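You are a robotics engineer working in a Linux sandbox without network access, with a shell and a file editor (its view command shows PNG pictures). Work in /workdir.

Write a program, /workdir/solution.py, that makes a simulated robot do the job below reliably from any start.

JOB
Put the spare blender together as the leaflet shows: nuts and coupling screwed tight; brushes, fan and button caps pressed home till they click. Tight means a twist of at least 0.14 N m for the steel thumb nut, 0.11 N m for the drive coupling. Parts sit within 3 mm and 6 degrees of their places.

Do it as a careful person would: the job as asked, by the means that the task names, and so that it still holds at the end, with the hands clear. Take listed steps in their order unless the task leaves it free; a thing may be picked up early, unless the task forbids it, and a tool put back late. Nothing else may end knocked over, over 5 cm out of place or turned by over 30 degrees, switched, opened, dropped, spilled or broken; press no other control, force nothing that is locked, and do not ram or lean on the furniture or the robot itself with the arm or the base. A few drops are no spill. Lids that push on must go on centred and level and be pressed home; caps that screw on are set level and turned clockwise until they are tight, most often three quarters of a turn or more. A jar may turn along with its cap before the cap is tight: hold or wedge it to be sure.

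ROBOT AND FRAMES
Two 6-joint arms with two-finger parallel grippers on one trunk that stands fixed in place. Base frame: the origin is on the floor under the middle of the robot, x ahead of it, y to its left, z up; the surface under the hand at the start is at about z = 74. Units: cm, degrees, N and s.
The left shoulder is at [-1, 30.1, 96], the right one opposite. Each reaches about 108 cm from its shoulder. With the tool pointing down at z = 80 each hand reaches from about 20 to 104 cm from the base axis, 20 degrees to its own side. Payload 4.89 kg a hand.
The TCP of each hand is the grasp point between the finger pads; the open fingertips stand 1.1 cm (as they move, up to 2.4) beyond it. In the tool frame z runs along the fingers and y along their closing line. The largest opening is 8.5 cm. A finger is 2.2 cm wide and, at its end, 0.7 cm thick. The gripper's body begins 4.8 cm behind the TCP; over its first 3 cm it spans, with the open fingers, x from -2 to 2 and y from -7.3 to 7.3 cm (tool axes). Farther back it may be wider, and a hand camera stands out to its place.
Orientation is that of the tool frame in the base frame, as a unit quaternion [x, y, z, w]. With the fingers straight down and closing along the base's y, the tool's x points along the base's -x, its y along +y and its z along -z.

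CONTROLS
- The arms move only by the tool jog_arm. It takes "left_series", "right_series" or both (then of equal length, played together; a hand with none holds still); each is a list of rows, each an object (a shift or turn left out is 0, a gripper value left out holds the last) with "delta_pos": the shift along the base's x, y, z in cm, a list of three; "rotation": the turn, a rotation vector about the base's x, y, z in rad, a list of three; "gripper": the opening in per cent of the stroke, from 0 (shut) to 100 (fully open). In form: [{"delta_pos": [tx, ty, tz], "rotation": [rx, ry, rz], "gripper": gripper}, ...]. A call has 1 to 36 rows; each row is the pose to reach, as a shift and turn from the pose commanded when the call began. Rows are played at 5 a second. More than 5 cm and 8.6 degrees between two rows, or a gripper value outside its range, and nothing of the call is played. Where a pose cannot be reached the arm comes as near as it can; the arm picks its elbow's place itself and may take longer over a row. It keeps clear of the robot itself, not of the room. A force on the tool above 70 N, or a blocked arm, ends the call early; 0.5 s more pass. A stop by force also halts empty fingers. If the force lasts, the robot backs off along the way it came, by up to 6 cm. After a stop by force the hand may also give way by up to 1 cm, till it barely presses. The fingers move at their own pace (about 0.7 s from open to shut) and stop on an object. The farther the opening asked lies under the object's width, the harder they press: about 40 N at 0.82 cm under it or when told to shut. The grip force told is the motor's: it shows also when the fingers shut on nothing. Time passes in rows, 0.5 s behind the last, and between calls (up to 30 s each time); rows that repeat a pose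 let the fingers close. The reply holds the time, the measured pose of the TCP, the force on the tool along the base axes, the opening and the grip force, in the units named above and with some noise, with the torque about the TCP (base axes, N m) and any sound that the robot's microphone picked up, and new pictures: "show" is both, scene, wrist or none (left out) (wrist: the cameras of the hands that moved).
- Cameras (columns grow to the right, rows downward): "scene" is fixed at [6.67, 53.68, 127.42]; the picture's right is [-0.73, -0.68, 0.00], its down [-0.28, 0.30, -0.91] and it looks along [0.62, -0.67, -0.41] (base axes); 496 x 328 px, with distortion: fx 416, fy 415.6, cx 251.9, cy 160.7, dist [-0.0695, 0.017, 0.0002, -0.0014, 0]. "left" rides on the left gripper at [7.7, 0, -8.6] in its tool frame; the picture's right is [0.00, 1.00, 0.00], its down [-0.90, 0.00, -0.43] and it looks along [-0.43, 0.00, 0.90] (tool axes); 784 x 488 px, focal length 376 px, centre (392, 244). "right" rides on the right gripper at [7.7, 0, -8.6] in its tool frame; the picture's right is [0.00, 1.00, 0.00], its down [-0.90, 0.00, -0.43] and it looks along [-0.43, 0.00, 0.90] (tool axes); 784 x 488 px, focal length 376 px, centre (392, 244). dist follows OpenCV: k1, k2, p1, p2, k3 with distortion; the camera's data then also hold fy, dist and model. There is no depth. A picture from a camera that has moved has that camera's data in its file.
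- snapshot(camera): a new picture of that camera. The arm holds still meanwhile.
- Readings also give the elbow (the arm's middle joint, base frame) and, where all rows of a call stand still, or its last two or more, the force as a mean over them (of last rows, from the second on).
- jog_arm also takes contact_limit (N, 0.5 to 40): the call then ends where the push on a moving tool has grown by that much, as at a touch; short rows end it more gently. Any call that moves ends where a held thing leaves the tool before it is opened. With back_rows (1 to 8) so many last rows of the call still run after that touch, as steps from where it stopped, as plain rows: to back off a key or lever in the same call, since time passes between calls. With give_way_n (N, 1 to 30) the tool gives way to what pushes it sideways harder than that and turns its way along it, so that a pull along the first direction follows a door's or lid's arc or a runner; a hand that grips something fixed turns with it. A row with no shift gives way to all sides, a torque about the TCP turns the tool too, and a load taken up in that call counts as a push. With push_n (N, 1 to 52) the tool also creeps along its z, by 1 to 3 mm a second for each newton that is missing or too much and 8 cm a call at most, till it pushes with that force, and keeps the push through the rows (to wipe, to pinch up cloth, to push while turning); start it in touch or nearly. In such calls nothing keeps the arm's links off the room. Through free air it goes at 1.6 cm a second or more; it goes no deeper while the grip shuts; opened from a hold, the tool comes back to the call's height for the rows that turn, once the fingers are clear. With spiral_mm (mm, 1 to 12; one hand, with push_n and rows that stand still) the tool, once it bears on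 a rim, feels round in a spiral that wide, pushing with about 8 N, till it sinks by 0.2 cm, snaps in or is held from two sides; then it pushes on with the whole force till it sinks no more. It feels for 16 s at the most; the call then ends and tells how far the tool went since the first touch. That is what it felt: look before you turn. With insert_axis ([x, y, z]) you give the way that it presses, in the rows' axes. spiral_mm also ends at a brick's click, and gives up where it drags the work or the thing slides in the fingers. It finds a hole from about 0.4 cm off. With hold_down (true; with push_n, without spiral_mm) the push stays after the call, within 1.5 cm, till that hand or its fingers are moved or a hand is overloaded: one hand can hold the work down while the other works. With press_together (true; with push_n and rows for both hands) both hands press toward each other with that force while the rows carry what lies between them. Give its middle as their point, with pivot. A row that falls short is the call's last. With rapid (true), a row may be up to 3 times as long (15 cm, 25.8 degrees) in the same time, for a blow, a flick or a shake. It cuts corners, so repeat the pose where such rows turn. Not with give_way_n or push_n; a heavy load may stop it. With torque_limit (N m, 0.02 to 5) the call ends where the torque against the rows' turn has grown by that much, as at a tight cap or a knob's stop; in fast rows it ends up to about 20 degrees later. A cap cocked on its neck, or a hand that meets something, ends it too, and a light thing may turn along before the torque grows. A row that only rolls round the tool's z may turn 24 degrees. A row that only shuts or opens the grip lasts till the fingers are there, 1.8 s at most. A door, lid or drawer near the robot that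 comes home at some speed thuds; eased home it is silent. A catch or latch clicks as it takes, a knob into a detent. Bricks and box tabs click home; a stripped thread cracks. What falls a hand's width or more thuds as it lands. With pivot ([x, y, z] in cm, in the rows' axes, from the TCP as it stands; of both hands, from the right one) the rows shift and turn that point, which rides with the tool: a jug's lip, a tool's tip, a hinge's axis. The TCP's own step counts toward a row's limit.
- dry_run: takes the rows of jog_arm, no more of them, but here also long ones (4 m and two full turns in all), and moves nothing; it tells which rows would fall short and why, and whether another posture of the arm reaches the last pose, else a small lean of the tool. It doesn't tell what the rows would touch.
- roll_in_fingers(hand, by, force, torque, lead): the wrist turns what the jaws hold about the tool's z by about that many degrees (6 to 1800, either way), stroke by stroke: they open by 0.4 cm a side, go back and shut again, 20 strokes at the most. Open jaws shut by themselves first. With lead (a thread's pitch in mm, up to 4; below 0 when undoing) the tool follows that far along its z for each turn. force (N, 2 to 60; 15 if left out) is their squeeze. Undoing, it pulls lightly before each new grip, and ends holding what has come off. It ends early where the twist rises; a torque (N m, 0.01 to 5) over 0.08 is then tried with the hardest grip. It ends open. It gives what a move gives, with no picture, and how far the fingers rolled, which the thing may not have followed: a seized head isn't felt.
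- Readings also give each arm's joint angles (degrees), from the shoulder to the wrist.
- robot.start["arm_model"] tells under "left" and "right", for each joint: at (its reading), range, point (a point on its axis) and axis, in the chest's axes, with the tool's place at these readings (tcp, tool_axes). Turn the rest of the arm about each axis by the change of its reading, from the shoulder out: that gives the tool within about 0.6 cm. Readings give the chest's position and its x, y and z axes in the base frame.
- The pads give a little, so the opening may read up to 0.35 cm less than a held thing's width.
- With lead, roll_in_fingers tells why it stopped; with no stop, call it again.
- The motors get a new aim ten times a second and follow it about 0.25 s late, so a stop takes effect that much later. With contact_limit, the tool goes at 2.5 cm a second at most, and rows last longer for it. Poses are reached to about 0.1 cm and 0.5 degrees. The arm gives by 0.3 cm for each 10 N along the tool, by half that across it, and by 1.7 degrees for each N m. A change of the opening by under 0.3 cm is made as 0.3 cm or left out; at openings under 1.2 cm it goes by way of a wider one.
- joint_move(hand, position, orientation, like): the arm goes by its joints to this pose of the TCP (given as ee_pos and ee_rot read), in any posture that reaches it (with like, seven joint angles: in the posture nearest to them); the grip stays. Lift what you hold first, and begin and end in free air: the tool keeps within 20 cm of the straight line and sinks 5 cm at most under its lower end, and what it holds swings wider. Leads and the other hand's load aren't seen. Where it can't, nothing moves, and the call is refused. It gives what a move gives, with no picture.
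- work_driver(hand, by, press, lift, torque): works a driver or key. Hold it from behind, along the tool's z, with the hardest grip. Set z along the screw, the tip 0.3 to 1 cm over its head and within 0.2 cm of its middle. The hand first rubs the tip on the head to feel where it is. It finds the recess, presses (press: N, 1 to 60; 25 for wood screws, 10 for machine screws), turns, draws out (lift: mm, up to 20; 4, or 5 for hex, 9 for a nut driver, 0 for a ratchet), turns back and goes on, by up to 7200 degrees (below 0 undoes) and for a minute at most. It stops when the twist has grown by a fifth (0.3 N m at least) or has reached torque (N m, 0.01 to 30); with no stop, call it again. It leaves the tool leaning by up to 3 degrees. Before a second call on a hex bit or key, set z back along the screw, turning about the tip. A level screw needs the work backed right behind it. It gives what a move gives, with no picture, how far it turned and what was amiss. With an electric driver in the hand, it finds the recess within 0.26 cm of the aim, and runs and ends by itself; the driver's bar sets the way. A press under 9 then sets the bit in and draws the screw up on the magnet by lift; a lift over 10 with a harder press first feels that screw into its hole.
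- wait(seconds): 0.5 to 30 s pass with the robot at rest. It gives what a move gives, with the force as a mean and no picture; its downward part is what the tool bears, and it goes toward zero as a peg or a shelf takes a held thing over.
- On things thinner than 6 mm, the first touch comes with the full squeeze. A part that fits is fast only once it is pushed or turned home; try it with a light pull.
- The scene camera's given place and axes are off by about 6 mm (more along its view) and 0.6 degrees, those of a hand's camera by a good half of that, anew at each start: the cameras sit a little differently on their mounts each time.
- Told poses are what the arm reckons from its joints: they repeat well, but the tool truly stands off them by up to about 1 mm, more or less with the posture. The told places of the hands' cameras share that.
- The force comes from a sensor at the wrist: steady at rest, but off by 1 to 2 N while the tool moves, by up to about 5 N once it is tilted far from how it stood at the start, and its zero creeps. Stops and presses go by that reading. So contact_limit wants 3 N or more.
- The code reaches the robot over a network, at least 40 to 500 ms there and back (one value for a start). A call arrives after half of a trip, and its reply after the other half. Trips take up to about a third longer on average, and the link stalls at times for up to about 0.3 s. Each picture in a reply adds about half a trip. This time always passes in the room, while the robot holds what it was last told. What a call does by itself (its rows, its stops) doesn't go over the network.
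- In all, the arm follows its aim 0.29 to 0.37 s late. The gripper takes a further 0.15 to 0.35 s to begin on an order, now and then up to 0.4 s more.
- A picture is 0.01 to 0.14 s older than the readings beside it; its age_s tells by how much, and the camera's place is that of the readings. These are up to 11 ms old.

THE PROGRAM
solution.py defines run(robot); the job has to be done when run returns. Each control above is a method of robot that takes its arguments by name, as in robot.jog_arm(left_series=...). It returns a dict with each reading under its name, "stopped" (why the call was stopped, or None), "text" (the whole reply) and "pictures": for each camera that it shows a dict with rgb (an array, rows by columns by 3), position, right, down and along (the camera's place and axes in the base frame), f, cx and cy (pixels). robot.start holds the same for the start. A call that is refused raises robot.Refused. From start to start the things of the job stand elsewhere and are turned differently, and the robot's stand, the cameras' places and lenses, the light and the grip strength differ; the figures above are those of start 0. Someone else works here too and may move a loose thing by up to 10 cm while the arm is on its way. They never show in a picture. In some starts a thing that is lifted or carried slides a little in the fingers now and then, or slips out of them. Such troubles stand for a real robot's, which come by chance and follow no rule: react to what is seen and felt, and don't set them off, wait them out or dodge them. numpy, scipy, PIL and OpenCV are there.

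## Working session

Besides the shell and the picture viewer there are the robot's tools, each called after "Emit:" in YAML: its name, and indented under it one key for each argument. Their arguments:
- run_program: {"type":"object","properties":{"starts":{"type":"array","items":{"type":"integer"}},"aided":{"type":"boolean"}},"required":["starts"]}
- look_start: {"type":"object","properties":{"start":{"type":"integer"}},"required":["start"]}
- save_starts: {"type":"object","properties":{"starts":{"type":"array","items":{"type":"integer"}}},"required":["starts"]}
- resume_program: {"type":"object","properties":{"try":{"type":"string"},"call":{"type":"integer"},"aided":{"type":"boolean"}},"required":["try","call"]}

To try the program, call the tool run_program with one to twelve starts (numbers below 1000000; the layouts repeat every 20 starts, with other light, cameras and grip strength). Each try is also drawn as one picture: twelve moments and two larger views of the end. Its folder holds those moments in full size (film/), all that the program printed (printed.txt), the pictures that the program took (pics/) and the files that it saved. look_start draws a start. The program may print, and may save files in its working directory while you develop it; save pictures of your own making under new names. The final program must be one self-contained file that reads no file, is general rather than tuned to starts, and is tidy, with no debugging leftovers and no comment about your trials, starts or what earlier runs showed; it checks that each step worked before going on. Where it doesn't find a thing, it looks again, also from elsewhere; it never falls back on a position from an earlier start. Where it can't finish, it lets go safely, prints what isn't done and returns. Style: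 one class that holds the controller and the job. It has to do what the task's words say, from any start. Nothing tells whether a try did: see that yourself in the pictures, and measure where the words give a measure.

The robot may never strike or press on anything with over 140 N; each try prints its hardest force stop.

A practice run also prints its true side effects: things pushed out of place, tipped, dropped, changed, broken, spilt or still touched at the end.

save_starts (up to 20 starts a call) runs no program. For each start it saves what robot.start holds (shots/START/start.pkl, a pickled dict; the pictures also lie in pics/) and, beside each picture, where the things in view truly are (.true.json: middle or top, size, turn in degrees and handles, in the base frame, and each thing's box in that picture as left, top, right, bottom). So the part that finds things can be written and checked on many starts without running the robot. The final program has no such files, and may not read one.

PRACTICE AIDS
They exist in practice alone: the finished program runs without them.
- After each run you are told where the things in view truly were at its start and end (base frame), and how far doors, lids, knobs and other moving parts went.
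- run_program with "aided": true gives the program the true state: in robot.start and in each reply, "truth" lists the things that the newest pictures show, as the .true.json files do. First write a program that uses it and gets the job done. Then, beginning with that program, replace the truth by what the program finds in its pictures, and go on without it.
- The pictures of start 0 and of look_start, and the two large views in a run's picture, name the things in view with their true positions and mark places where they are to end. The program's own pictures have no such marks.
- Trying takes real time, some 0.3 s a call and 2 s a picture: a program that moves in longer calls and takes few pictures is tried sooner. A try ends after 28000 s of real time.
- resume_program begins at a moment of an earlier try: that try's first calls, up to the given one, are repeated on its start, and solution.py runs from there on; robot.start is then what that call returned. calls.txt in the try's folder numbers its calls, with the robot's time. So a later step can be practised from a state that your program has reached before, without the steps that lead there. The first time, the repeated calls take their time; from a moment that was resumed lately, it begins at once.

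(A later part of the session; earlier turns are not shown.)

```bash
cd /workdir; cat dev/find.py dev/move.py
```

```text
    # ---- finding things ----

    def bodies(self, without=None):
        return [(SHAPES[thing.kind], thing.pose) for thing in self.things if thing is not without and not thing.lost]

    def add(self, kind, pose):
        self.things.append(Record(kind=kind, pose=pose, lost=False, sure=False, fallen=False, seat=False))
        return self.things[-1]

    def examine(self, views, kind, pose, radius, screens=(), depth=0.03):
        """Fits a thing that rests near the pose to the views, of which the first counts most."""
        solids = SHAPES[kind]
        lying = abs(pose[2, 2]) < 0.5
        turn = min(8, 40 / bounds(solids)[1]) if lying or KINDS[kind].period else 0.01
        tilt = 3 if kind == 'board' else 0.1
        middle = frame(carry(pose, bounds(solids)[0]))
        body = [(solids, inverse(middle) @ pose)]
        if radius:
            middle = self.sweep(views[0], body, middle, radius, (0, -turn / 2, turn / 2) if turn > 1 else (0,), screens)
        found = self.fit(views, body, middle, (0.5, 0.5, depth, tilt, tilt, turn), screens)
        found.pose = found.pose @ body[0][1]
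        found.paint = self.paint_match(views, solids, found.pose, screens)
        return found

    def best_views(self, views, kind, pose, screens, count=2):
        shown = [len(self.contour(view, [(SHAPES[kind], pose)], screens)[0]) * (1.0 if view.hand == 'right' else 0.7)
                 for view in views]
        order = np.argsort(shown)[::-1]
        return [views[i] for i in order if views[i].hand == views[order[0]].hand][:count]

    def recognise(self, views, kind, seen, screens, bias=1.0):
        """The likeliest of a fit and those in which the thing stands or lies otherwise at the same place."""
        middle, tilts = carry(seen.pose, bounds(SHAPES[kind])[0]), KINDS[kind].tilts
        floor = carry(seen.pose, skin(kind))[:, 2].min()
        options = [seen] + [self.examine(views, kind, frame((*middle[:2], floor), (0, 0, yaw)) @ stance(kind, tilt), 1.2, screens, 0.1)
                            for tilt in tilts if len(tilts) > 1 for yaw in range(0, 360, 20 if tilt == 90 else 360)]
        for option in options:
            option.score = np.cbrt(option.match * option.paint * self.overlap(views, kind, option.pose, screens))
        self.log('stances', kind, [(round(float(o.score), 2), round(float(o.match), 2), round(float(o.paint), 2), int(round(o.pose[2, 2])), int(np.degrees(np.arctan2(o.pose[1, 2], o.pose[0, 2])))) for o in [seen] + sorted(options[1:], key=lambda o: -o.score)[:5]])
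        return max(options, key=lambda option: option.score * (bias if option.pose[:3, 2] @ seen.pose[:3, 2] > 0.9 else 1))

    def room_on(self, chart, *without):
        """How far each cell of the chart lies from the known things that stand on its floor."""
        taken = np.zeros(chart.shape, np.uint8)
        for thing in self.things:
            points = carry(thing.pose, skin(thing.kind))
            if not thing.lost and thing.kind not in without and points[:, 2].max() > chart.floor + 0.5:
                cells = (points[:, :2] - chart.low) / CELL
                cv2.fillConvexPoly(taken, cv2.convexHull(np.round(cells[:, ::-1]).astype(np.int32)), 1)
        return cv2.distanceTransform(1 - taken, cv2.DIST_L2, 3) * CELL

    def seek(self, views, chart, kind, tilts, count, allowed, host=None):
        """Things of a kind that the views show at allowed cells of the chart beside known things, the surest first."""
        room = self.room_on(chart, host, 'holder' if kind == 'board' else None)
        allowed = allowed & (room > 0.6 * SHAPES[kind][:, 2:4].max(0).min())
        found, screens = [], self.bodies()
        for tilt in tilts:
            for score, pose in self.spot(chart, kind, tilt, count + 2, allowed):
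                if score > 0.12:
                    seen = self.examine(self.best_views(views, kind, pose, screens), kind, pose, 0.7, screens)
                    seen.score = np.sqrt(score * np.sqrt(max(seen.match, 0) * seen.paint))
                    found.append(seen)
        return sorted(found, key=lambda seen: -seen.score)

    def gauge_wood(self, views):
        for hand in {view.hand for view in views}:
            shades = shade_of(np.vstack([view.mixed[::4, ::4][view.clear[::4, ::4] > 0] for view in views if view.hand == hand]))
            self.wood[hand] = np.median(shades[(shades[:, 1] > 0.08) & (shades[:, 2] > 0.2)], axis=0)

    @staticmethod
    def table_on(chart):
        """The chart's bare wood, and the table that it outlines."""
        bare = cv2.morphologyEx((chart.bare > 0.3).astype(np.uint8), cv2.MORPH_OPEN, np.ones((5, 5), np.uint8))
        largest = max(cv2.findContours(bare, cv2.RETR_EXTERNAL, cv2.CHAIN_APPROX_SIMPLE)[0], key=cv2.contourArea)
        table = cv2.fillConvexPoly(np.zeros_like(bare), cv2.convexHull(largest), 1) > 0
        return (bare > 0) & table, table

    def find_bounds(self, chart, bare):
        """Where the table ends in front, at the wall on the right, and at the foot of the leaflet behind the plate."""
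        row, column = np.round((self.plate.pose[:2, 3] - chart.low) / CELL).astype(int)
        reach = int(14 / CELL)
        across = bare[row - reach:row + reach].mean(0) > 0.15
        along = bare[:, column - reach:column + reach].mean(1) > 0.15
        self.wall = chart.low[1] + CELL * across.argmax() - 0.5
        self.front = chart.low[0] + CELL * along.argmax()
        self.leaflet = chart.low[0] + CELL * (row + reach + np.r_[along[row + reach:], False].argmin())
        self.middle = self.plate.pose[1, 3]
        self.border = 2 * self.middle - self.wall + 1.5

    def on_table(self, chart):
        """The cells of a chart that belong to this job's part of the table."""
        x, y = chart.x, chart.y
        return ((x < self.leaflet) | (np.abs(y - self.middle) > 22)) & (x > self.front) & (y > self.wall) & (y < self.border)

    def may_lie(self, chart, host):
        """The cells of a chart where a thing can have come to rest: on the host, or on table that was bare."""
        if host:
            cells = np.dstack([chart.x, chart.y, np.full(chart.shape, chart.floor - 0.2)])
            return distance(SHAPES[host.kind][:1], carry(inverse(host.pose), cells)) < 0
        return self.on_table(chart) & (sample(self.vacant, np.dstack([chart.y - AREA[0][1], chart.x - AREA[0][0]]) / CELL) > 0)

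    def find_plate(self, views, chart):
        """Finds the plate, after the deck that looks much like it; tells whether both are there."""
        bare, table = self.table_on(chart)
        self.things = []
        for kind in ('deck', 'plate'):
            found = self.seek(views, chart, kind, [0], 1, table)
            if not found or found[0].score < 0.38:
                return False
            self.plate = self.add(kind, found[0].pose)
        self.find_bounds(chart, bare)
        return True

    def find_holder(self, views, board):
        """Finds the holder under a standing board."""
        below = frame((*board[:2, 3], TABLE), (0, 0, turn_of(board)[2]))
        self.things = [thing for thing in self.things if thing.kind != 'holder']
        self.add('holder', self.examine(self.best_views(views, 'holder', below, ()), 'holder', below, 0.7).pose)

    def find_parts(self, views, chart):
        allowed = self.table_on(chart)[1] & self.on_table(chart)
        for kind in (kind for kind in KINDS if kind not in ('deck', 'plate', 'holder')):
            found = self.seek(views, chart, kind, [90 if kind == 'brush' else 0], KINDS[kind].count, allowed)
            self.note(kind, found)
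            for number in range(KINDS[kind].count):
                if number >= len(found) or found[number].score < 0.2:
                    self.add(kind, self.plate.pose).lost = True
                elif self.add(kind, found[number].pose).kind == 'board':
                    self.find_holder(views, found[number].pose)
        self.vacant = cv2.dilate(((chart.bare > 0.2) | (self.room_on(chart) < 2)).astype(np.uint8), np.ones((3, 3), np.uint8))
        self.vacant = cv2.morphologyEx(self.vacant, cv2.MORPH_OPEN, np.ones((11, 11), np.uint8))

    def note(self, kind, found):
        pass

    # ---- moving ----

    def call(self, name, **arguments):
        try:
            reply = getattr(self.robot, name)(**arguments)
        except self.robot.Refused as refusal:
            raise RuntimeError(f'a move was refused: {refusal}')
        self.state.update(reply)
        heard = ' '.join(line for line in reply['text'].splitlines() if line.startswith('heard'))
        self.clicked |= 'snap' in heard or 'click' in heard
        return reply

    def tool(self, hand):
        pose = frame(self.state[hand + '_ee_pos'])
        pose[:3, :3] = Rotation.from_quat(self.state[hand + '_ee_rot']).as_matrix()
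        return pose

    def width(self, hand):
        return self.state[hand + '_width']

    def look(self, hand):
        picture = self.call('snapshot', camera=hand)['pictures'][hand]
        view = self.view_of(picture, hand, self.tool(hand), self.width(hand))
        if self.load and self.load.hand == hand:
            view.held = [(SHAPES[self.load.thing.kind], self.tool(hand) @ self.load.hold)]
        return view

    def jog(self, hand, shifts, turns=None, opening=None, **options):
        rows = [{'delta_pos': [float(value) for value in shift]} for shift in shifts]
        for row, turn in zip(rows, turns or ()):
            row['rotation'] = np.radians(turn).tolist()
        if opening is not None:
            rows[0]['gripper'] = float(np.clip(opening / 0.085, 0, 100))
        return self.call('jog_arm', **{hand + '_series': rows}, **options)

    def follow(self, hand, path, opening=None, **options):
        for first in range(0, len(path), 36):
            start, poses = self.tool(hand), path[first:first + 36]
            reply = self.jog(hand, [pose[:3, 3] - start[:3, 3] for pose in poses],
                             [turn_of(pose[:3, :3] @ start[:3, :3].T) for pose in poses], opening, **options)
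            if reply['stopped']:
                raise RuntimeError(f'the {hand} hand was stopped on its way')
        if norm(self.tool(hand)[:3, 3] - path[-1][:3, 3]) > 1:
            raise RuntimeError(f'the {hand} hand fell short')

    def glide(self, hand, goal, opening=None, step=4.0, **options):
        self.follow(hand, route(hand, self.tool(hand), goal, step) + [goal], opening, **options)

    def nudge(self, hand, shift, step=1.0, **options):
        """A straight move from the commanded pose; tells why it was stopped, if it was."""
        count = int(np.clip(np.ceil(norm(shift) / step), 1, 36))
        return self.jog(hand, np.outer(np.arange(1, count + 1) / count, shift), **options)['stopped']

    def settle(self, hand, goal):
        for gain in (0.7, 0.5, 0.5, 0.5, 0.5, 0.5):
            tool = self.tool(hand)
            shift, turn = goal[:3, 3] - tool[:3, 3], turn_of(goal[:3, :3] @ tool[:3, :3].T)
            if norm(shift[:2]) < 0.035 and abs(shift[2]) < 0.07 and norm(turn) < 0.4:
                break
            self.jog(hand, [gain * shift] * 2, [gain * turn] * 2)

    def grip(self, hand, opening):
        self.jog(hand, np.zeros((3, 3)), opening=opening)

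    def gaps(self, hand, tool, width, skip=None, load=None):
        """The arm's posture and what room the hand has: to the wall, to the leaflet, then to the table and all else."""
        arm = posture(hand, tool)
        if not arm:
            return None, np.zeros(4)
        solids = hand_solids(width)
        outer = carry(tool, corners(solids).reshape(-1, 3))
        if load:
            outer = np.vstack([outer, carry(tool @ load.hold, skin(load.thing.kind))])
        x, y, z, radius = np.vstack([np.c_[outer, np.zeros(len(outer))], arm.balls + (0, 0, 0, 1)]).T
        beside = np.abs(y - self.middle) - 22
        gaps = [(y - radius - self.wall).min(),
                (np.max([0.88 * (self.leaflet - x) + 0.47 * (z - TABLE), beside, z - TABLE - 27], axis=0) - radius).min(),
                (z - radius).min() - TABLE, max((np.maximum(self.border + 1 - y, z - TABLE - 8) - radius).min(), 0.3)]
        for thing in self.things:
            if thing is skip or thing.lost or norm(thing.pose[:2, 3] - tool[:2, 3]) > 36:
                continue
            points = carry(thing.pose, skin(thing.kind))
            local = carry(inverse(tool), points)
            near = (np.abs(local - (2.2, 0, -8)) < (10, 10, 13)).all(1)
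            gaps.append(distance(solids, local[near]).min(initial=9))
            if tool[2, 2] > -0.9:
                gaps.append((norm(points[::3, None] - arm.balls[:, :3], axis=2) - arm.balls[:, 3]).min() - 0.5)
            if load:
                local, shape = carry(inverse(load.hold), local), SHAPES[load.thing.kind]
                middle, _, size = bounds(shape)
                gaps.append(distance(shape[shape[:, 8] == 0], local[norm(local - middle, axis=1) < size + 2]).min(initial=9))
        return arm, np.array(gaps)

    def strain(self, hand, tool, width, skip=None):
        """How awkward a pose of the hand is; infinite where it is out of reach or touches anything."""
        if tool[2, 2] > -0.45:
            return np.inf
        if not posture(hand, raised(tool, 9)):
            return np.inf
        arm, gaps = self.gaps(hand, tool, width, skip)
        if not arm or not 14 < arm.bend < 150 or abs(arm.skew) > 60 or abs(arm.roll) > 168 or gaps[0] < 0.5 or gaps.min() < 0.08:
            return np.inf
        return (10 * np.exp(-np.r_[gaps[1], gaps[3:]] / 0.4).sum() + 3 * np.exp(-gaps[0] / 3) + 2 * np.exp(-arm.bend / 25)
                + 0.4 * (arm.roll / 180) ** 4 + 4 * (1 + tool[2, 2]) + 3 * (hand == 'left'))

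    def overpass(self, hand, stops, width):
        """A way over the stops that clears all below, with a load kept low; and how many of its poses can't be taken."""
        load = self.load if self.load and self.load.hand == hand else None

        def room(pose):
            return self.gaps(hand, pose, width, load and load.thing, load)

        path, heights = stops[:1] + [pose for pair in zip(stops, stops[1:]) for pose in route(hand, *pair, 3.2)], []
        beside = min(1.3, *(room(pose)[1][1] - 0.1 for pose in (path[0], path[-1])))
        for pose in path:
            least = max(0, TABLE + 14 - pose[2, 3]) if not load and posture(hand, raised(pose, TABLE + 17 - pose[2, 3])) else 0
            for lift in np.arange(least, least + 25):
                gaps = room(raised(pose, lift))[1]
                if gaps[1] >= beside and gaps[2:].min() >= 1.3:
                    break
            heights.append(pose[2, 3] + lift)
        apart = np.abs(np.subtract.outer(np.arange(len(path)), np.arange(len(path))))
        heights = (np.array(heights) - 2.5 * (apart - 1).clip(0)).max(1)
        over = [raised(pose, height - pose[2, 3]) for pose, height in zip(path, heights)]
        return over, sum(not arm or arm.bend < 5 or gaps[0] < 0.3 for arm, gaps in map(room, over))

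    def travel(self, hand, goal, opening=None):
        """Takes the hand to the goal; nearer to the robot and farther from the wall where the straight way won't do."""
        start, width = self.tool(hand), max(self.width(hand), opening or 0)
        way, faults = self.overpass(hand, [start, goal], width)
        for limit in (80, 72, 64, 56):
            if faults:
                stops = [shifted(pose, (min(0, limit - pose[0, 3]), max(0, self.wall + 22 - pose[1, 3]), 0)) for pose in (start, goal)]
                way, faults = min((way, faults), self.overpass(hand, [start, *stops, goal], width), key=lambda pair: pair[1])
                self.log('NOTE via', limit, faults)
        self.follow(hand, between(start, way[0], 3.0) + way + between(way[-1], goal, 2.5) + [goal], opening)

    def park(self, hand):
        goal = pointing((42, 45, 108) if hand == 'left' else (42, self.wall + 25, 108))
        if norm(self.tool(hand)[:3, 3] - goal[:3, 3]) > 2:
            self.travel(hand, goal)

    # ---- planning ----

    @staticmethod
    def grasps(kind, pose, leans):
        """Ways to take a resting thing: the tool's pose and the width between the pads."""
        spec, (middle, across, _) = KINDS[kind], bounds(SHAPES[kind])
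        height, found = 2 * middle[2], []
        if abs(pose[2, 2]) > 0.7:
            standing = pose if pose[2, 2] > 0 else pose @ frame((0, 0, height), (180, 0, 0))
            for (x, y, way), lean, offset in product(spec.holds, leans, spec.offsets):
                for yaw in range(0, 360, 12) if way is None else (way, way + 180):
                    aside = frame((np.sign(lean) * (across - 1.7) if pose[2, 2] < 0 else offset, 0, 0))
                    found.append((standing @ frame((x, y, spec.low), (0, 0, yaw)) @ aside
                                  @ pinch((0, 0, 0), 0, lean, spec.width), spec.width))
        else:
            heading = np.degrees(np.arctan2(pose[1, 2], pose[0, 2]))
            for lean, half in product(leans, (0, 180)):
                neck = max(1.7, height - 0.43) if abs(lean) > 40 else max(height - 0.7, height / 2)
                found.append((pinch(carry(pose, (0, 0, neck)) - (0, 0, across - 0.13), heading + half, lean, spec.width), spec.width))
                if abs(lean) < 40:
                    found.append((pinch(carry(pose, middle) - (0, 0, across - 0.15), heading + half + 90, lean, height), height))
        return found

    def best_goal(self, hand, thing, hold, width, goals, cache=None):
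        """Among poses for a held thing the one that suits the hand best, with its strain."""
        cache, best = {} if cache is None else cache, (np.inf, None)
        for goal in goals:
            tool = goal @ inverse(hold)
            key = hand, (np.round(tool, 1) + 0.0).tobytes()
            if key not in cache:
                cache[key] = self.strain(hand, tool, max(width + 0.7, 1.4), thing)
            if cache[key] < best[0]:
                best = cache[key], goal
        return best

    def plan(self, thing, pose, goals, leans, hands):
        """The best way to take a thing from a pose to one of the goals; None if there is none."""
        picks = []
        for hand, (tool, width) in product(hands, self.grasps(thing.kind, pose, leans)):
            hold = inverse(tool) @ pose
            if (goals[0] @ inverse(hold))[2, 2] < -0.45:
                lever = norm(carry(hold, bounds(SHAPES[thing.kind])[0])[:2])
                picks.append((self.strain(hand, tool, width + 1.4, thing) + 0.3 * lever, hand, hold, width))
        best, cache = None, {}
        for strain, hand, hold, width in sorted(picks, key=lambda pick: pick[0]):
            if strain >= (best.strain if best else np.inf):
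                break
            more, goal = self.best_goal(hand, thing, hold, width, goals, cache)
            if strain + more < (best.strain if best else np.inf):
                best = Record(strain=strain + more, hand=hand, thing=thing, hold=hold, width=width, goals=goals, goal=goal)
        return best

    def resting_places(self, thing, tilt):
        """Sets of poses in which a thing can be set down within easy reach, the nearest first."""
        yaws = [spin(yaw) for yaw in range(0, 360, 180 if thing.kind == 'board' else 12)]
        if thing.kind in STANDS and not tilt:
            stand = self.find(STANDS[thing.kind])
            for y in (-2.4, 2.4) if thing.kind == 'brush' else (0,):
                hole = stand.pose @ frame((0, y, SHAPES[stand.kind][0, 6] - 0.7))
                if self.room_at(hole[None, :2, 3], thing, stand) > 1:
                    yield [hole @ yaw for yaw in yaws]
            return
        across = bounds(SHAPES[thing.kind])[1]
        spots = np.array(list(product(np.arange(max(self.front + across + 8, 38), self.leaflet - across - 3),
                                      np.arange(self.wall + 20, self.border - across - 3))))
        room = self.room_at(spots, thing) - across
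        merit = np.minimum(room, 6) - 0.05 * norm(spots - thing.pose[:2, 3], axis=1) - 0.05 * np.abs(spots[:, 1] - self.middle)
        for _ in range(5 if tilt in KINDS[thing.kind].tilts else 0):
            spot = spots[merit.argmax()]
            for heading in range(0, 360, 45 if tilt else 360) if room[merit.argmax()] > 1.5 else ():
                yield [frame((*spot, TABLE), (0, 0, heading)) @ stance(thing.kind, tilt) @ yaw for yaw in yaws]
            merit[norm(spots - spot, axis=1) < 8] = -np.inf

    def room_at(self, spots, *without):
        points = np.vstack([carry(thing.pose, skin(thing.kind))[:, :2] for thing in self.things
                            if not thing.lost and not any(thing is other for other in without)])
        return cKDTree(points).query(spots)[0]

    def next_move(self, thing, goals):
        """The move that takes a thing to one of the goals, or else to a place from which it can go on."""
        best = self.plan(thing, thing.pose, goals, (0,), ['right'])
        if best and best.strain < 6:
            return best
        stands = list(self.resting_places(thing, 0))
        for places in stands:
            for hand in HANDS:
                first = self.plan(thing, thing.pose, places, LEANS, [hand])
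                then = first and self.plan(thing, first.goal, goals, (0,), ['right'])
                if then:
                    first.strain += then.strain + 4
                    if not best or first.strain < best.strain:
                        best = first
                    break
            if best and best.strain < 14:
                break
        if best:
            return best
        for places in self.resting_places(thing, 90):
            if any(self.plan(thing, places[0], stand, LEANS, ['right']) for stand in stands[:2]):
                first = self.plan(thing, thing.pose, places, LEANS, HANDS)
                if first:
                    first.strain += 40
                    return first
        return None
```

```bash
cd /workdir; cat dev/job.py
```

```text
    # ---- the survey ----

    def scan(self, hand, stops):
        views = []
        for x, y, lean in stops:
            pose = pointing((x, y, 101), 0, lean)
            arm = posture(hand, pose)
            if arm and arm.bend > 12:
                self.glide(hand, pose, 8.5)
                views.append(self.look(hand))
        return views

    def scan_table(self, back=0):
        """Views of the whole table by the left hand, then by the right one."""
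        rows = np.array([43, 57, 71, 82]) - back
        self.glide('right', pointing((50, -35, 104)))
        views = self.scan('left', [(x, 12, 0) for x in rows] + [(80 - back, 12, -20)])
        self.glide('left', pointing((42, 45, 108)))
        return views + self.scan('right', [(x, -35, 0) for x in rows] + [(80 - back, y, -20) for y in (-35, -12)]
                                 + [(x, -12, 0) for x in rows[::-1]])

    def calibrate(self):
        """Measures on the plate how the right hand's camera sits on its mount."""
        body, views = [(SHAPES['plate'], np.eye(4))], []
        for yaw, lean in ((-80, 0), (0, -20), (0, 15), (80, 0), (80, -20)):
            pose = pointing(self.plate.pose[:3, 3] + (0, 0, 1.5), yaw, lean) @ frame((0, 0, -19))
            if np.isfinite(self.strain('right', pose, 8.5)):
                self.glide('right', pose)
                views.append(self.look('right'))
        pose = self.sweep(views[0], body, self.plate.pose, 1.5)
        found = self.fit(views, body, pose, (1, 1, 0.5, 0.05, 0.05, 5), spans=(12, 8, 6, 4, 3, 2, 1.5), calibrate=True)
        self.log('calib', found.pose[:3, 3], turn_of(found.pose), found.change, found.match, len(views))
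        self.plate.pose = found.pose

    def survey(self):
        for back in (0, 7):
            views = self.scan_table(back)
            self.gauge_wood(views)
            if self.find_plate(views, self.chart(views, *AREA)):
                break
        else:
            raise RuntimeError('the base plate and the deck are not to be seen')
        self.plate.seat = True
        self.calibrate()
        found = self.fit([view for view in views if view.hand == 'left'], [(SHAPES['plate'], np.eye(4))], self.plate.pose,
                         [0.01] * 6, spans=(12, 8, 6, 4, 3, 2, 1.5), calibrate=True)
        self.log('left', found.change, found.match)
        self.find_parts(views, self.chart(views, *AREA))

    def look_around(self, point):
        """Views from above of the table around a point."""
        hand = 'right' if posture('right', pointing((point[0] + 9, point[1] + 6, 100))) or point[1] < -5 else 'left'
        if hand == 'left':
            self.park('right')
        views = []
        for x, y in ((-4, -7), (-4, 7), (6, 7), (6, -7)):
            place = np.array([point[0] + x, max(point[1] + y, self.wall + 22), 97])
            poses = [pointing(place - (back, 0, 0), 0, -2 * back) for back in (0, 6, 12)]
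            pose = next((pose for pose in poses if np.isfinite(self.strain(hand, pose, 8.5))), None)
            if pose is not None:
                self.travel(hand, pose, 8.5)
                views.append(self.look(hand))
        self.park('left')
        return views

    def search(self, thing):
        """Finds a thing that was moved or has fallen: first near its last place, then on the whole table."""
        last, top = thing.pose[:2, 3], self.find('deck') if self.find('deck').seat else self.plate
        for wide in (False, True):
            if wide:
                self.travel('right', pointing((50, -35, 104)))
            views = self.scan_table() if wide else self.look_around(last)
            for host in (None, top, self.find('block')) if views else ():
                if host and (host.lost or bounds(SHAPES[thing.kind])[2] > 3 or norm(host.pose[:2, 3] - last) > 16 and not wide):
                    continue
                floor, middle = (host.pose[2, 3] + SHAPES[host.kind][0, 6], host.pose[:2, 3]) if host else (TABLE, last)
                chart = self.chart(views, *(AREA if wide and not host else (middle - 17, middle + 17)), floor)
                allowed = self.may_lie(chart, host) if host or thing.sure or not wide else self.on_table(chart)
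                for kind, place in self.decoys:
                    allowed &= (np.hypot(chart.x - place[0], chart.y - place[1]) > 1.5) | (kind != thing.kind)
                found = [self.recognise(self.best_views(views, thing.kind, seen.pose, self.bodies(), 3), thing.kind, seen, self.bodies())
                         for seen in self.seek(views, chart, thing.kind, KINDS[thing.kind].tilts, 1, allowed, host and host.kind)[:3]]
                self.log('search', thing.kind, wide, host and host.kind, [(round(f.score, 2), carry(f.pose, bounds(SHAPES[thing.kind])[0]), f.pose[2, 2].round()) for f in found])
                best = max(found, key=lambda seen: seen.score, default=None)
                if best and best.score > 0.45:
                    thing.pose, thing.lost, thing.sure, thing.fallen = best.pose, False, False, True
                    if thing.kind == 'board':
                        self.find_holder(views, best.pose)
                    return
        raise RuntimeError(f'the {thing.kind} is not to be seen')

    def search_assembly(self, _):
        """Finds the plate with all that is on it after it was moved."""
        group = self.assembly()
        top = next(thing for kind in ('deck', 'housing', 'plate') for thing in group if thing.kind == kind)
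        views, middle = self.look_around(top.pose[:2, 3]), top.pose[:2, 3]
        for thing in group:
            thing.lost = True
        found = self.seek(views, self.chart(views, middle - 22, middle + 22, top.pose[2, 3]), top.kind, [0], 1, True)
        self.log('search assembly', [(f.score, f.pose[:3, 3]) for f in found])
        if not found or found[0].score < 0.3:
            raise RuntimeError('the plate is not to be seen')
        change = found[0].pose @ spin(180 * (found[0].pose[:3, 0] @ top.pose[:3, 0] < 0)) @ inverse(top.pose)
        for thing in group:
            thing.pose, thing.lost = change @ thing.pose, False

    # ---- handling ----

    def side_view(self, hand, tool, width, point):
        """A second, higher pose of the tool from which the hand's camera sees a point from another side."""
        poses = [frame(point, (0, 0, yaw)) @ shifted(tool, -point) for yaw in (70, -70, 45, -45)]
        poses += [shifted(tool, spin(bearing)[:3, :3] @ np.cross(tool[:3, 1], (0, 0, -6))) for bearing in (135, 225, 90, 270)]
        roll = posture(hand, tool).roll if posture(hand, tool) else 0
        for pose, lift in ((pose, lift) for lift in (3, 6) for pose in poses):
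            arm, gaps = self.gaps(hand, raised(pose, lift), width, self.load and self.load.thing, self.load)
            if arm and arm.bend > 12 and abs(arm.roll) < 168 and abs(arm.roll - roll) < 100 and gaps.min() > 1.3:
                return raised(pose, lift)
        return raised(tool, 5)

    def sight(self, plan):
        """Measures a thing from two places over it; tells whether the plan still holds."""
        hand, thing, opening = plan.hand, plan.thing, plan.width + 1.4
        above, views, guesses = raised(thing.pose @ inverse(plan.hold), 5), [], [(thing.pose, 1.0)]
        for pose in (self.side_view(hand, above, opening, thing.pose[:3, 3]), above):
            self.travel(hand, pose, opening)
            views.insert(0, self.look(hand))
            seen = max((self.examine(views, thing.kind, *guess, self.bodies(thing), 0.15) for guess in guesses),
                       key=lambda seen: seen.match)
            guesses.append((seen.pose, 0))
            if thing.fallen and len(views) > 1:
                seen = self.recognise(views, thing.kind, seen, self.bodies(thing), 1.1)
            self.log('seen', thing.kind, seen.pose[:3, 3], seen.pose[:3, 3] - thing.pose[:3, 3], seen.change[3:], 'match', seen.match, 'paint', seen.paint, 'spread', 10 * seen.spread[:3])
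            self.show('seen', views[0], [(SHAPES[thing.kind], seen.pose)])
            if (seen.match < 0.4 or seen.paint < 0.15) if len(views) > 1 else (seen.count > 20 and seen.match < 0.2):
                thing.lost = True
                if not thing.sure:
                    self.decoys.append((thing.kind, thing.pose[:2, 3]))
                raise RuntimeError(f'the {thing.kind} is not where it was')
        shift, turn = seen.pose[:3, 3] - thing.pose[:3, 3], turn_of(inverse(thing.pose) @ seen.pose)
        thing.pose, thing.sure, thing.fallen = seen.pose, True, False
        return norm(shift) < 0.6 and norm(turn) < 5

    def take(self, plan):
        hand, thing = plan.hand, plan.thing
        tool = thing.pose @ inverse(plan.hold)
        self.glide(hand, raised(tool, 3), step=2.5)
        self.settle(hand, raised(tool, 3))
        if self.nudge(hand, (0, 0, -3), 0.5, contact_limit=8):
            self.nudge(hand, (0, 0, 4))
            thing.lost = True
            raise RuntimeError(f'the fingers met something over the {thing.kind}')
        self.settle(hand, tool)
        hold = inverse(self.tool(hand)) @ thing.pose
        hold[1, 3] = plan.hold[1, 3]
        unloaded = self.state[hand + '_wrist_force'][2]
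        self.grip(hand, max(plan.width - KINDS[thing.kind].squeeze, 0))
        self.rep(hand, 'grip', tool)
        self.load = Record(hand=hand, thing=thing, hold=hold, width=plan.width, source=thing.pose, unloaded=unloaded)
        self.check_grip()
        view = self.look(hand)
        self.load.hold = self.measure_hold(view, False)
        self.load.looks = self.measure_hold(view, True)
        self.lift(2.5)

    def lift(self, height):
        """Draws the held thing up; lets it go where it was if more than its own weight comes along."""
        load, start = self.load, self.tool(self.load.hand)
        self.nudge(load.hand, (0, 0, height), 0.5)
        self.rep(load.hand, 'lifted', start)
        self.check_grip()
        weight = min(load.unloaded, 0) - self.state[load.hand + '_wrist_force'][2]
        if weight > (9 if load.thing.kind in BULKY else 3.8):
            self.sink(start @ load.hold, 0)
            self.release()
            raise RuntimeError(f'the {load.thing.kind} is stuck')

    def gripping(self):
        hand = self.load.hand
        return self.state[hand + '_grip_force'] > 4 and abs(self.width(hand) - self.load.width) < 0.5

    def check_grip(self):
        if not self.gripping():
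            self.rep(self.load.hand, 'LOST')
            raise RuntimeError(f'the {self.load.thing.kind} is not in the fingers')

    def measure_hold(self, view, sliding):
        """How the thing sits in the fingers, where it still rests or where it may have slid down."""
        tool, solids = self.tool(self.load.hand), SHAPES[self.load.thing.kind]
        view = Record(**{**vars(view), 'held': []})
        grip = tool @ frame((0, 0, 1.8))
        body = [(solids, inverse(grip) @ tool @ self.load.hold)]
        if self.load.thing.kind not in BULKY:
            doubt = (0.005, 0.01, 0.5, 0.1, 0.1, 0.1) if sliding else (0.06, 0.05, 0.01, 0.1, 0.1, 0.1)
        else:
            doubt = (0.3, 0.05, 0.5, 1, 4, 2) if sliding else (0.06, 0.1, 0.02, 1, 0.3, 2)
        axes = np.c_[np.cross(tool[:3, 1], (0, 0, 1)), tool[:3, 1], (0, 0, 1)]
        fits = [self.fit([view], body, raised(grip, -slide), doubt, self.bodies(self.load.thing), (5, 4, 3, 2, 1.5), axes)
                for slide in ((0, 0.25, 0.5, 0.75) if sliding else (0,))]
        found = max(fits, key=lambda seen: seen.match + 0.2 * (seen.pose[2, 3] - grip[2, 3]))
        change = inverse(grip) @ found.pose
        self.log('held', sliding, self.load.thing.kind, change[:3, 3], turn_of(change), 'match', np.array([f.match for f in fits]), found.count)
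        self.show('held%d' % sliding, view, [(solids, found.pose @ body[0][1])])
        return inverse(tool) @ found.pose @ body[0][1]

    def check_hold(self, view):
        """Takes into account how the thing has slid in the fingers since it was gripped."""
        self.check_grip()
        looks = self.measure_hold(view, True)
        slide = looks @ inverse(self.load.looks)
        if self.load.thing.kind in BULKY or norm(slide[:3, 3]) > 0.15:
            self.log('SLID' if norm(carry(slide, (0, 0, 1.8)) - (0, 0, 1.8)) > 0.15 or norm(turn_of(slide)) > 0.7 else 'slid', carry(slide, (0, 0, 1.8)) - (0, 0, 1.8), turn_of(slide))
            self.load.hold, self.load.looks = slide @ self.load.hold, looks

    def assembly(self):
        return [thing for thing in self.things if thing.seat]

    def locate(self, views, host):
        """Finds the host in the views, with all that is put together on the plate if it belongs there."""
        group = self.assembly() if host.seat else [host]
        screens = [(SHAPES[thing.kind], thing.pose) for thing in self.things
                   if not thing.lost and not any(thing is other for other in group + [self.load and self.load.thing])]
        bodies = [(SHAPES[thing.kind], inverse(host.pose) @ thing.pose) for thing in group]
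        found = self.fit(views, bodies, self.sweep(views[0], bodies, host.pose, 0.6, screens=screens), (0.5, 0.5, 0.15, 0.1, 0.1, 3), screens)
        if found.match < 0.35:
            host.lost = True
            raise RuntimeError(f'the {host.kind} is not where it was')
        self.log('group', found.pose[:3, 3] - host.pose[:3, 3], turn_of(found.pose), 'match', found.match, found.count)
        for thing, (_, offset) in zip(group, bodies):
            thing.pose = found.pose @ offset
        screens += [(SHAPES[thing.kind], thing.pose) for thing in group if thing is not host]
        found = self.fit(views, [(SHAPES[host.kind], np.eye(4))], host.pose, (0.15, 0.15, 0.05, 0.3, 0.3, 3), screens, (7, 5, 4, 3, 2, 1.5))
        self.log('host', host.kind, found.change, 'match', found.match, found.count, 'spread', 10 * found.spread[:3])
        host.pose = found.pose
        self.show('host', views[0], [(SHAPES[thing.kind], thing.pose) for thing in group])

    def aim(self, plan, host, entry, guide=None):
        """Carries the thing over its place and measures where that is."""
        hand, offset = plan.hand, inverse(host.pose) @ plan.goal
        above, views = raised(plan.goal @ inverse(self.load.hold), entry + (7 if plan.thing.kind == 'fan' else 3)), []
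        for pose in ([self.side_view(hand, above, plan.width, plan.goal[:3, 3])] if guide else []) + [above]:
            self.travel(hand, pose)
            self.check_grip()
            views.insert(0, self.look(hand))
        self.check_hold(views[0])
        self.locate(views, host)
        goal = host.pose @ offset
        if guide:
            body, tip = [(SHAPES[guide], np.eye(4))], raised(goal, entry)
            found = self.fit(views, body, self.sweep(views[0], body, tip, 0.3), (0.3, 0.3, 0.1, 0.1, 0.1, 0.1))
            self.log('tip', found.pose[:3, 3] - tip[:3, 3], 'match', found.match, found.count)
            self.show('tip', views[0], [(SHAPES[guide], found.pose)])
            if found.match > 0.35:
                goal[:2, 3] = found.pose[:2, 3]
        return goal

    def release(self):
        load = self.load
        load.thing.pose = self.tool(load.hand) @ load.hold
        self.load = None
        self.grip(load.hand, max(load.width + 0.7, 1.4))
        self.nudge(load.hand, (0, 0, 3))

    def height(self, goal):
        """How far the held thing is above the goal."""
        self.check_grip()
        return (self.tool(self.load.hand) @ self.load.hold)[2, 3] - goal[2, 3]

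    def sink(self, goal, beyond):
        """Goes down to a little beyond the goal, again after each touch that gives."""
        before, left = np.inf, self.height(goal)
        while before - left > 0.1 and left > 0.1:
            stopped = self.nudge(self.load.hand, (0, 0, -left - beyond), max(0.2, left / 24), contact_limit=8)
            self.rep(self.load.hand, 'down', goal @ inverse(self.load.hold))
            before, left = left, self.height(goal)
            if not stopped:
                break

    def lower(self, goal, entry, beyond):
        above = raised(goal @ inverse(self.load.hold), entry + 0.5)
        self.glide(self.load.hand, above, step=1.5)
        self.settle(self.load.hand, above)
        self.sink(goal, beyond)

    def feel(self, step, goal):
        """Finds the way in for a part that has stayed on a rim: by a push, or else in a spiral."""
        for options in ({'push_n': 16 if step.kind == 'seal' else 8}, {'push_n': 8, 'spiral_mm': 4, 'insert_axis': [0, 0, -1]}):
            if self.height(goal) > step.entry - step.short - 0.3:
                self.jog('right', np.zeros((3, 3)), **options)
                self.rep('right', 'spiral' if len(options) > 1 else 'push 0', goal @ inverse(self.load.hold))

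    def press(self, forces, goal):
        """Pushes harder and harder, till something clicks."""
        for force in forces:
            self.jog('right', np.zeros((4, 3)), push_n=force)
            self.rep('right', 'push %d' % force, goal)
            if self.clicked:
                break
        self.nudge('right', (0, 0, 0.033 * force))

    def tamp(self, step, goal):
        """Presses a part home with the fingertips on its top, where it can't slide in them."""
        self.grip('right', 1.2 if step.guide else 0)
        self.nudge('right', (0, 0, -2.6), 0.25, contact_limit=5)
        self.press((16, 26, 36, 46, 52) if step.click else (16, 32, 46), raised(goal, SHAPES[step.kind][:, 6].max() + 2.43))
        self.nudge('right', (0, 0, 3))

    def screw(self, step):
        """Rolls a part down its thread till the twist comes at once; undoes it if that comes too soon or never."""
        hand, rolled, start = self.load.hand, 0, self.tool(self.load.hand)
        self.jog(hand, np.zeros((4, 3)), push_n=8)
        for _ in range(5):
            reply = self.call('roll_in_fingers', hand=hand, by=1440, force=15, torque=1.35 * step.twist, lead=1.0)
            self.rep(hand, 'roll', start)
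            rolled, tight = rolled + reply['fingers rolled'], 'torque' in (reply['stopped'] or '')
            if reply['stopped'] and (not tight or reply['fingers rolled'] < 45):
                break
        if tight and rolled > 720:
            return True
        self.call('roll_in_fingers', hand=hand, by=-min(rolled + 360, 1800), force=30, lead=-1.0)
        self.rep(hand, 'undone', start)
        self.grip(hand, self.load.width - KINDS[step.kind].squeeze)
        return False

    def find(self, kind):
        return next(thing for thing in self.things if thing.kind == kind)

    def set_down(self, plan):
        hand, thing = plan.hand, plan.thing
        if thing.kind in STANDS and plan.goal[2, 2] > 0.9:
            goal = self.aim(plan, self.find(STANDS[thing.kind]), 0.6)
            self.lower(goal, 0.6, 0)
            self.release()
            thing.pose = raised(goal, -0.85) if thing.kind == 'brush' else raised(goal, -0.8) @ stance('board', 0)
        else:
            self.travel(hand, raised(plan.goal @ inverse(self.load.hold), 1.2))
            self.sink(plan.goal, 0.3)
            self.release()
            thing.pose = plan.goal

    def fetch(self, step):
        """Takes a part for the step in the right hand, by way of a resting place if need be."""
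        for _ in range(8):
            for thing in list(self.things):
                if thing.lost:
                    (self.search_assembly if thing.seat else self.search)(thing)
            seat = raised(self.find(step.host).pose @ step.seat, step.short)
            goals = [seat @ spin(yaw) for yaw in range(0, 360, KINDS[step.kind].period or 12)]
            things = [thing for thing in self.things if thing.kind == step.kind and not thing.seat]
            plan = min(filter(None, (self.next_move(thing, goals) for thing in things)), key=lambda plan: plan.strain, default=None)
            if not plan:
                raise RuntimeError(f'no hand can get at the {step.kind}')
            self.log('plan', step.kind, plan.hand, plan.strain, 'direct' if plan.goals is goals else 'relay', plan.goal[:3, 3],
                     'tool z', (plan.thing.pose @ inverse(plan.hold))[:3, 2], 'x', (plan.goal @ inverse(plan.hold))[:3, 0])
            self.park('right' if plan.hand == 'left' else 'left')
            if self.sight(plan):
                self.take(plan)
                if plan.goals is goals:
                    return plan
                self.set_down(plan)
        raise RuntimeError(f'the {step.kind} does not stay where it is put')

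    def confirm(self, thing, seat, fast):
        """Looks from two sides whether a part that was let go sits in its place."""
        above = raised(self.tool('right'), 2)
        self.glide('right', above)
        views = [self.look('right')]
        self.travel('right', self.side_view('right', above, self.width('right'), seat[:3, 3]))
        views.append(self.look('right'))
        body, turn = [(SHAPES[thing.kind], frame(turn=turn_of(stance(thing.kind, 0))))], 2 if KINDS[thing.kind].period else 0.01
        fits = [self.fit(views, body, raised(seat, lift), (0.15, 0.15, 0.4, 1, 1, turn), self.bodies(thing), (6, 4, 3, 2, 1.5))
                for lift in (0, 0.4, 0.8)]
        seen = max(fits, key=lambda seen: seen.match)
        self.log('placed', thing.kind, seen.pose[:3, 3] - seat[:3, 3], seen.change[3:], 'match', np.array([f.match for f in fits]), seen.count,
                 'paint', self.paint_match(views, SHAPES[thing.kind], seen.pose, self.bodies(thing)))
        self.show('placed', views[0], [(SHAPES[thing.kind], seen.pose)])
        self.show('placed2', views[1], [(SHAPES[thing.kind], seen.pose)])
        if not fast and seen.match < 0.35:
            thing.pose, thing.lost = seat, True
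            raise RuntimeError(f'the {thing.kind} is not in its place')
        if not fast and seen.pose[2, 3] - seat[2, 3] > 0.45:
            thing.pose = seen.pose
            raise RuntimeError(f'the {thing.kind} sits too high')
        thing.pose = seat

    def enter(self, step, goal):
        """Takes the held part down onto or into its guide; tells whether it got there."""
        entry = step.entry - step.short
        self.lower(goal, entry, 0 if step.short else 0.3)
        self.feel(step, goal)
        if not step.short and not step.twist:
            self.press((8, 16) if step.tight or self.height(goal) > 0.15 else (8,), goal @ inverse(self.load.hold))
        return self.height(goal) < (0.5 if step.kind in BULKY else entry - 0.27)

    def insert(self, step, plan):
        thing, self.clicked = plan.thing, False
        for _ in range(2):
            goal = plan.goal = self.aim(plan, self.find(step.host), step.entry - step.short, step.guide)
            self.keep(goal=goal)
            if self.enter(step, goal) and (not step.twist or self.screw(step)):
                break
            self.log('NOT HOME')
            self.lift(step.entry + 1 - self.height(goal))
        else:
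            raise RuntimeError(f'the {step.kind} does not go in')
        self.release()
        if step.tight and not self.clicked:
            self.tamp(step, goal)
        self.confirm(thing, raised(goal, -step.short), self.clicked or step.twist)
        if step.click and not self.clicked:
            raise RuntimeError(f'the {step.kind} has not clicked')
        thing.seat = True

    def recover(self):
        """Empties the hand after a mishap."""
        load = self.load
        if load and self.gripping():
            for places in (places for tilt in (0, 90) for places in self.resting_places(load.thing, tilt)):
                goal = self.best_goal(load.hand, load.thing, load.hold, load.width, places)[1]
                if goal is not None:
                    return self.set_down(Record(hand=load.hand, thing=load.thing, goal=goal))
            self.set_down(Record(hand=load.hand, thing=load.thing, goal=load.source))
        elif load:
            thing, place, self.load = load.thing, self.tool(load.hand) @ load.hold, None
            thing.lost = norm((place - load.source)[:2, 3]) > 3
            thing.pose, thing.fallen = place if thing.lost else load.source, True
            self.nudge(load.hand, (0, 0, 4))

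    def complete(self, step):
        for attempt in range(8):
            try:
                self.recover()
                return self.insert(step, self.fetch(step))
            except RuntimeError as trouble:
                self.log('!!!!', trouble)
        raise RuntimeError(f'the {step.kind} could not be put in')

    def withdraw(self):
        """Sets down what is still held and takes the hands away from the work."""
        for action in (self.recover, self.let_go, lambda: self.park('right'), lambda: self.park('left')):
            try:
                action()
            except RuntimeError as trouble:
                print(f'While withdrawing: {trouble}.')

    def let_go(self):
        if self.load:
            self.nudge(self.load.hand, (0, 0, -18), contact_limit=8)
            self.release()

    def run(self):
        done = 0
        try:
            self.survey()
            for step in STEPS:
                self.complete(step)
                done += 1
            print('The blender is put together.')
        except RuntimeError as trouble:
            print(f'Not finished: {trouble}. Still to be put in: {", ".join(step.kind for step in STEPS[done:])}.')
        if self.wall is not None:
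            self.withdraw()
```

```bash
cd /workdir; cat dev/devtail.py dev/x1.py dev/x6.py dev/off.py dev/sm.py dev/pr.py dev/xlib.py
```

```text
import pickle, time, os, traceback
np.set_printoptions(precision=2, suppress=True, linewidth=250)
LOG=open('log.txt','w',buffering=1)
def say(*a): print(*a,file=LOG)
class Dev(Job):
    n=0; k=0; truth=None
    def call(s,name,**a):
        r=super().call(name,**a); s.n+=1
        if r.get('truth'): s.truth=r['truth']
        extra=[l for l in r['text'].split('\n') if l and not l.startswith(('time:','left_','right_','chest','taken','stops so far','left joints','right joints','truth'))]
        if extra or r['stopped']: say('   #%d'%s.n,name,' | '.join(extra)[:330].replace('the force on the tool changed by as much as was asked; the commanded pose now lies on the row\'s line, as far along as the tool got','touch').replace('; the commanded pose is now the measured one','').replace(' (right hand)',''))
        return r
    def log(s,*a):
        say(*[('%.2f'%x if isinstance(x,(float,np.floating)) else x) for x in a], *(['#%d t %.0f'%(s.n,s.state['time'])] if a[0] in ('!!!!','plan','SLID') else []))
        if a[0] in ('placed','search') and s.truth:
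            word={'board':'circuit','mount':'rubber mount'}.get(a[1],a[1])
            say('   TRUTH',[(t['centre'],t.get('tilt',0),t['yaw']) for t in s.truth if word in t['name'] and 'stand' not in t['name']])
    def note(s,kind,found): say('  ',kind,[('%.2f'%f.score,tuple(f.pose[:2,3].round(1).tolist())) for f in found[:KINDS[kind].count+1]])
    def show(s,name,view,bodies,zoom=2):
        im=cv2.resize((view.mixed@UNMIX)[:,:,::-1].clip(0,255).astype('u1'),None,fx=zoom,fy=zoom,interpolation=cv2.INTER_CUBIC)
        if bodies:
            p,w=s.contour(view,bodies)
            for u in np.round((s.project(view,p)+.5)*zoom-.5).astype(int): cv2.circle(im,(int(u[0]),int(u[1])),1,(0,255,0),-1)
        cv2.imwrite('%03d_%s.jpg'%(s.n,name),im,[1,80])
    def look(s,hand):
        v=super().look(hand)
        pickle.dump(dict(hand=hand,tool=s.tool(hand),width=s.width(hand),told=v.told,held=v.held,truth=s.truth),open('v_%03d.pkl'%s.n,'wb'))
        return v
    def F(s,h='right'): return np.array(s.state[h+'_wrist_force'])
    def rep(s,h,tag,ref=None):
        p=s.tool(h)[:3,3]-(0 if ref is None else ref[:3,3])
        say('  ',tag,'#%d'%s.n,'p',p,'F',s.F(h),'T',s.state[h+'_torque'],'w',s.width(h),'g',s.state[h+'_grip_force'])
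    def keep(s,**more):
        d={k:v for k,v in s.__dict__.items() if k not in('robot','state')}; d.update(more)
        pickle.dump(d,open('ck_%d.pkl'%s.n,'wb')); say('== checkpoint',s.n,'t',s.state['time'],'cpu %.0f'%time.process_time())
    def complete(s,step):
        s.k=[x is step for x in STEPS].index(True); s.keep(); say('#### step',s.k,step.kind); return super().complete(step)
    def search(s,thing):
        s.keep(); return super().search(thing)
    def back(s,path):
        import glob
        s.__dict__.update(pickle.load(open(glob.glob('/workdir/runs/'+path)[0],'rb')))
        for t in s.things: t.fallen=getattr(t,'fallen',False)
def upto(j,n):
    try:
        while j.k<n:
            j.complete(STEPS[j.k]); j.k+=1
        j.park('right'); print('done')
    except Exception as e:
        say(traceback.format_exc()); print('FAILED at',j.k,repr(e))
def run(robot):
    j=Dev(robot)
    try: j.run()
    except Exception as e: say(traceback.format_exc()); print('CRASH',repr(e))
def run(robot):
    j=Dev(robot); j.survey(); j.keep()
    S=int(os.getcwd().split('start')[-1]); rng=np.random.default_rng(S)
    for kind in rng.permutation(['mount','brush','fan','capacitor','nut','seal','coupling','green','red']):
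        kind=str(kind); st=step(kind,'plate',(2.2,0,6),1); say('#### step 0',kind); j.keep()
        try:
            plan=j.fetch(st); t=plan.thing
            start=j.tool('right'); j.travel('right',raised(start,rng.choice([0,3,7])))
            start=j.tool('right'); way=j.plate.pose[:3,3]-start[:3,3]; way[2]=0; way*=min(6,max(norm(way)-17,1))/norm(way)
            path,_=j.overpass('right',[start,shifted(start,way)],plan.width+1)
            j.follow('right',between(start,path[0],2)+path[:1]*2)
            j.jog('right',[0*way,0*way,way*.33,way*.66,way],opening=plan.width+1)
            j.grip('right',max(plan.width-1,0))
            say('NOTE dropped',kind,'from',(j.tool('right')@j.load.hold)[:3,3])
            for attempt in range(5):
                try:
                    j.recover(); plan=j.fetch(st); break
                except RuntimeError as e: j.log('!!!!',e)
            else: raise RuntimeError('gave up')
            say('NOTE OK',kind,'same' if plan.thing is t else 'other',plan.thing.pose[:3,3]); j.look('right')
            word={'mount':'rubber mount'}.get(kind,kind)
            say('NOTE TRUTH held',[(x['centre'],x.get('tilt',0)) for x in j.truth if word in x['name']],'est',carry(j.tool('right')@j.load.hold,bounds(SHAPES[kind])[0]))
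            j.recover()
        except Exception as e:
            say('NOTE FAIL',kind,repr(e)); say(traceback.format_exc()); j.keep()
            j.things=[x for x in j.things if not x.lost]
            try: j.recover()
            except Exception: j.load=None
    j.withdraw()
import pickle,sys,time,os
open('/tmp/all_%d.py'%os.getpid(),'w').write(''.join(open('/workdir/dev/'+f).read() for f in open('/workdir/dev/ORDER').read().split()))
exec(compile(open('/tmp/all_%d.py'%os.getpid()).read(),'/tmp/all_%d.py'%os.getpid(),'exec'))
np.set_printoptions(precision=2, suppress=True, linewidth=200)
def load(s,J=None):
    j=(J or Job)(Record(start={})); vs=[]; truth={}
    for d in pickle.load(open(f'/workdir/data/sv_{s}.pkl','rb')):
        p=dict(d['pic']); p['rgb']=cv2.imdecode(p['rgb'],1)
        vs.append(j.view_of(p,d['hand'],d['tool'],d['width']))
        for t in d['truth'] or []:
            truth[(t['name'],round(t['centre'][0]),round(t['centre'][1]))]=t
    for h in HANDS:
        sh=shade_of(np.vstack([v.mixed[::4,::4][v.clear[::4,::4]>0] for v in vs if v.hand==h]))
        j.wood[h]=np.median(sh[(sh[:,2]>0.2)&(sh[:,1]>0.08)],0)
    return j,vs,list(truth.values())
def save(name,rgb): cv2.imwrite('/workdir/view/'+name,np.ascontiguousarray(rgb[:,:,::-1].clip(0,255).astype('u1')))
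NAMES={'rubber mount':'mount','blender motor':'motor','circuit board':'board','capacitor':'capacitor','blender housing':'housing','blender deck':'deck','shaft seal':'seal','carbon brush':'brush','cooling fan':'fan','steel thumb nut':'nut','drive coupling':'coupling',**{c+' button cap':c for c in BUTTONS}}
exec(open('/workdir/dev/pfit.py').read())
I4=np.eye(4)
def old(j,name):
    d=pickle.load(open(f'/workdir/runs/005_start2/{name}.pkl','rb')); p=d['pic']
    cam=frame(p['position']); cam[:3,:3]=np.c_[p['right'],p['down'],p['along']]
    m=frame((7.7,0,-8.6)); m[:3,:3]=np.c_[[0,1,0],[-.9,0,-.43],[-.43,0,.9]]
    return j.view_of(p,'right',cam@inverse(m),8.5)
import json,glob
MOUNT=frame((7.7,0,-8.6)); MOUNT[:3,:3]=Rotation.from_matrix(np.c_[[0,1,0],[-.902,0,-.432],[-.432,0,.902]]).as_matrix()
def ck(path):
    j=Job(Record(start={})); j.__dict__.update(pickle.load(open(glob.glob('/workdir/runs/'+path)[0],'rb'))); return j
def pics(run): return sorted(glob.glob(f'/workdir/runs/{run}_*/pics/*_right.png'),key=lambda f:int(f.split('/')[-1].split('_')[0]))
def pic(j,f,width=3):
    p=json.load(open(f[:-3]+'json')); p['rgb']=cv2.imread(f)[:,:,::-1]
    cam=frame(p['position']); cam[:3,:3]=np.c_[p['right'],p['down'],p['along']]
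    return j.view_of(p,'right',cam@inverse(MOUNT),width)
def ck(path):
    j=Job(Record(start={})); j.__dict__.update(pickle.load(open(glob.glob('/workdir/runs/'+path)[0],'rb'))); return j
def vw(j,run,n):
    """view taken by call n of a run folder"""
    d=glob.glob('/workdir/runs/'+run)[0]; ns=sorted(int(f.split('_')[-1][:-4]) for f in glob.glob(d+'/v_*.pkl'))
    fs=sorted([f for f in glob.glob(d+'/pics/*.png') if not f.split('/')[-1].startswith('000')],key=lambda f:int(f.split('/')[-1].split('_')[0]))
    f=fs[ns.index(n)-len(ns)]; i=pickle.load(open(d+'/v_%03d.pkl'%n,'rb'))
    p=json.load(open(f[:-3]+'json')); p['rgb']=cv2.imread(f)[:,:,::-1]
    v=j.view_of(p,i['hand'],i['tool'],i['width']); assert norm(v.told-i['told'])<.05; v.held=i['held']; v.tool=i['tool']; v.truth=i['truth']; return v
# sm.py RUN [all]: short summary of a run's logs
import sys,glob,re
for d in sorted(glob.glob('/workdir/runs/%s_*'%sys.argv[1])):
    L=open(d+'/log.txt').read().split('\n'); print('=====',d.split('/')[-1],[l for l in L if l.startswith('== check')][-1:])
    step=''; shown=False
    for l in L:
        if l.startswith('####'): step=l[10:]; shown=False; continue
        hit=l.startswith(('!!!!','SLID','NOT','search','   spiral','   LOST','NOTE')) or 'Error' in l or 'thud' in l or 'crack' in l or 'left the tool' in l or ('stopped' in l and not re.search('touch|twist at the wrist|it sank|snapped',l))
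        if l.startswith('placed'):
            v=re.findall(r'-?\d+\.\d*',l); hit=abs(float(v[2]))>.2 or max(map(float,v[6:9]))<.45
        if l.startswith('group'): hit=float(re.search(r'match (\S+)',l).group(1))<.55
        if l.startswith('tip'): hit=float(re.search(r'match (\S+)',l).group(1))<.4
        if l.startswith('plan'): hit=float(l.split()[3])>12 or 'left' in l
        if hit: print('[%s]'%step,re.sub(r' +',' ',l.replace('np.float64','').replace('array',''))[:190])
# pr.py RUN kinds: press profiles
import sys,glob,re
for d in sorted(glob.glob('/workdir/runs/%s_*'%sys.argv[1])):
    L=open(d+'/log.txt').read().split('\n'); step=''; cur=[]
    for l in L:
        if l.startswith('####'): step=l[10:]
        m=re.match(r'\s+(down|spiral|push \d+) #\d+ p \[(.*?)\] F \[(.*?)\].* g (\S+)',l)
        if m:
            p=list(map(float,m.group(2).split())); F=list(map(float,m.group(3).split())); g=m.group(4)
            cur.append('%s%.2f'%({'d':'d','s':'S(%.2f,%.2f)'%(p[0],p[1]),'p':'%d:'%F[2]}[m.group(1)[0]],p[2]))
        if 'heard' in l: cur.append('*'+l.split('heard: ')[1][:5])
        if l.startswith('plan'): cur=[]
        if l.startswith(('placed','NOT')) :
            if any(k in step for k in sys.argv[2].split(',')): print(d[-2:],step.split()[1][:5],'g',g,' '.join(cur),'|',re.sub(r' +',' ',' '.join(l.split(']')[0].split()[2:])) or 'FAIL')
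            cur=[]
def upto(j,n):
    while j.k<n:
        print('#### step',j.k,STEPS[j.k].kind)
        j.complete(STEPS[j.k]); j.k+=1; j.keep()
```

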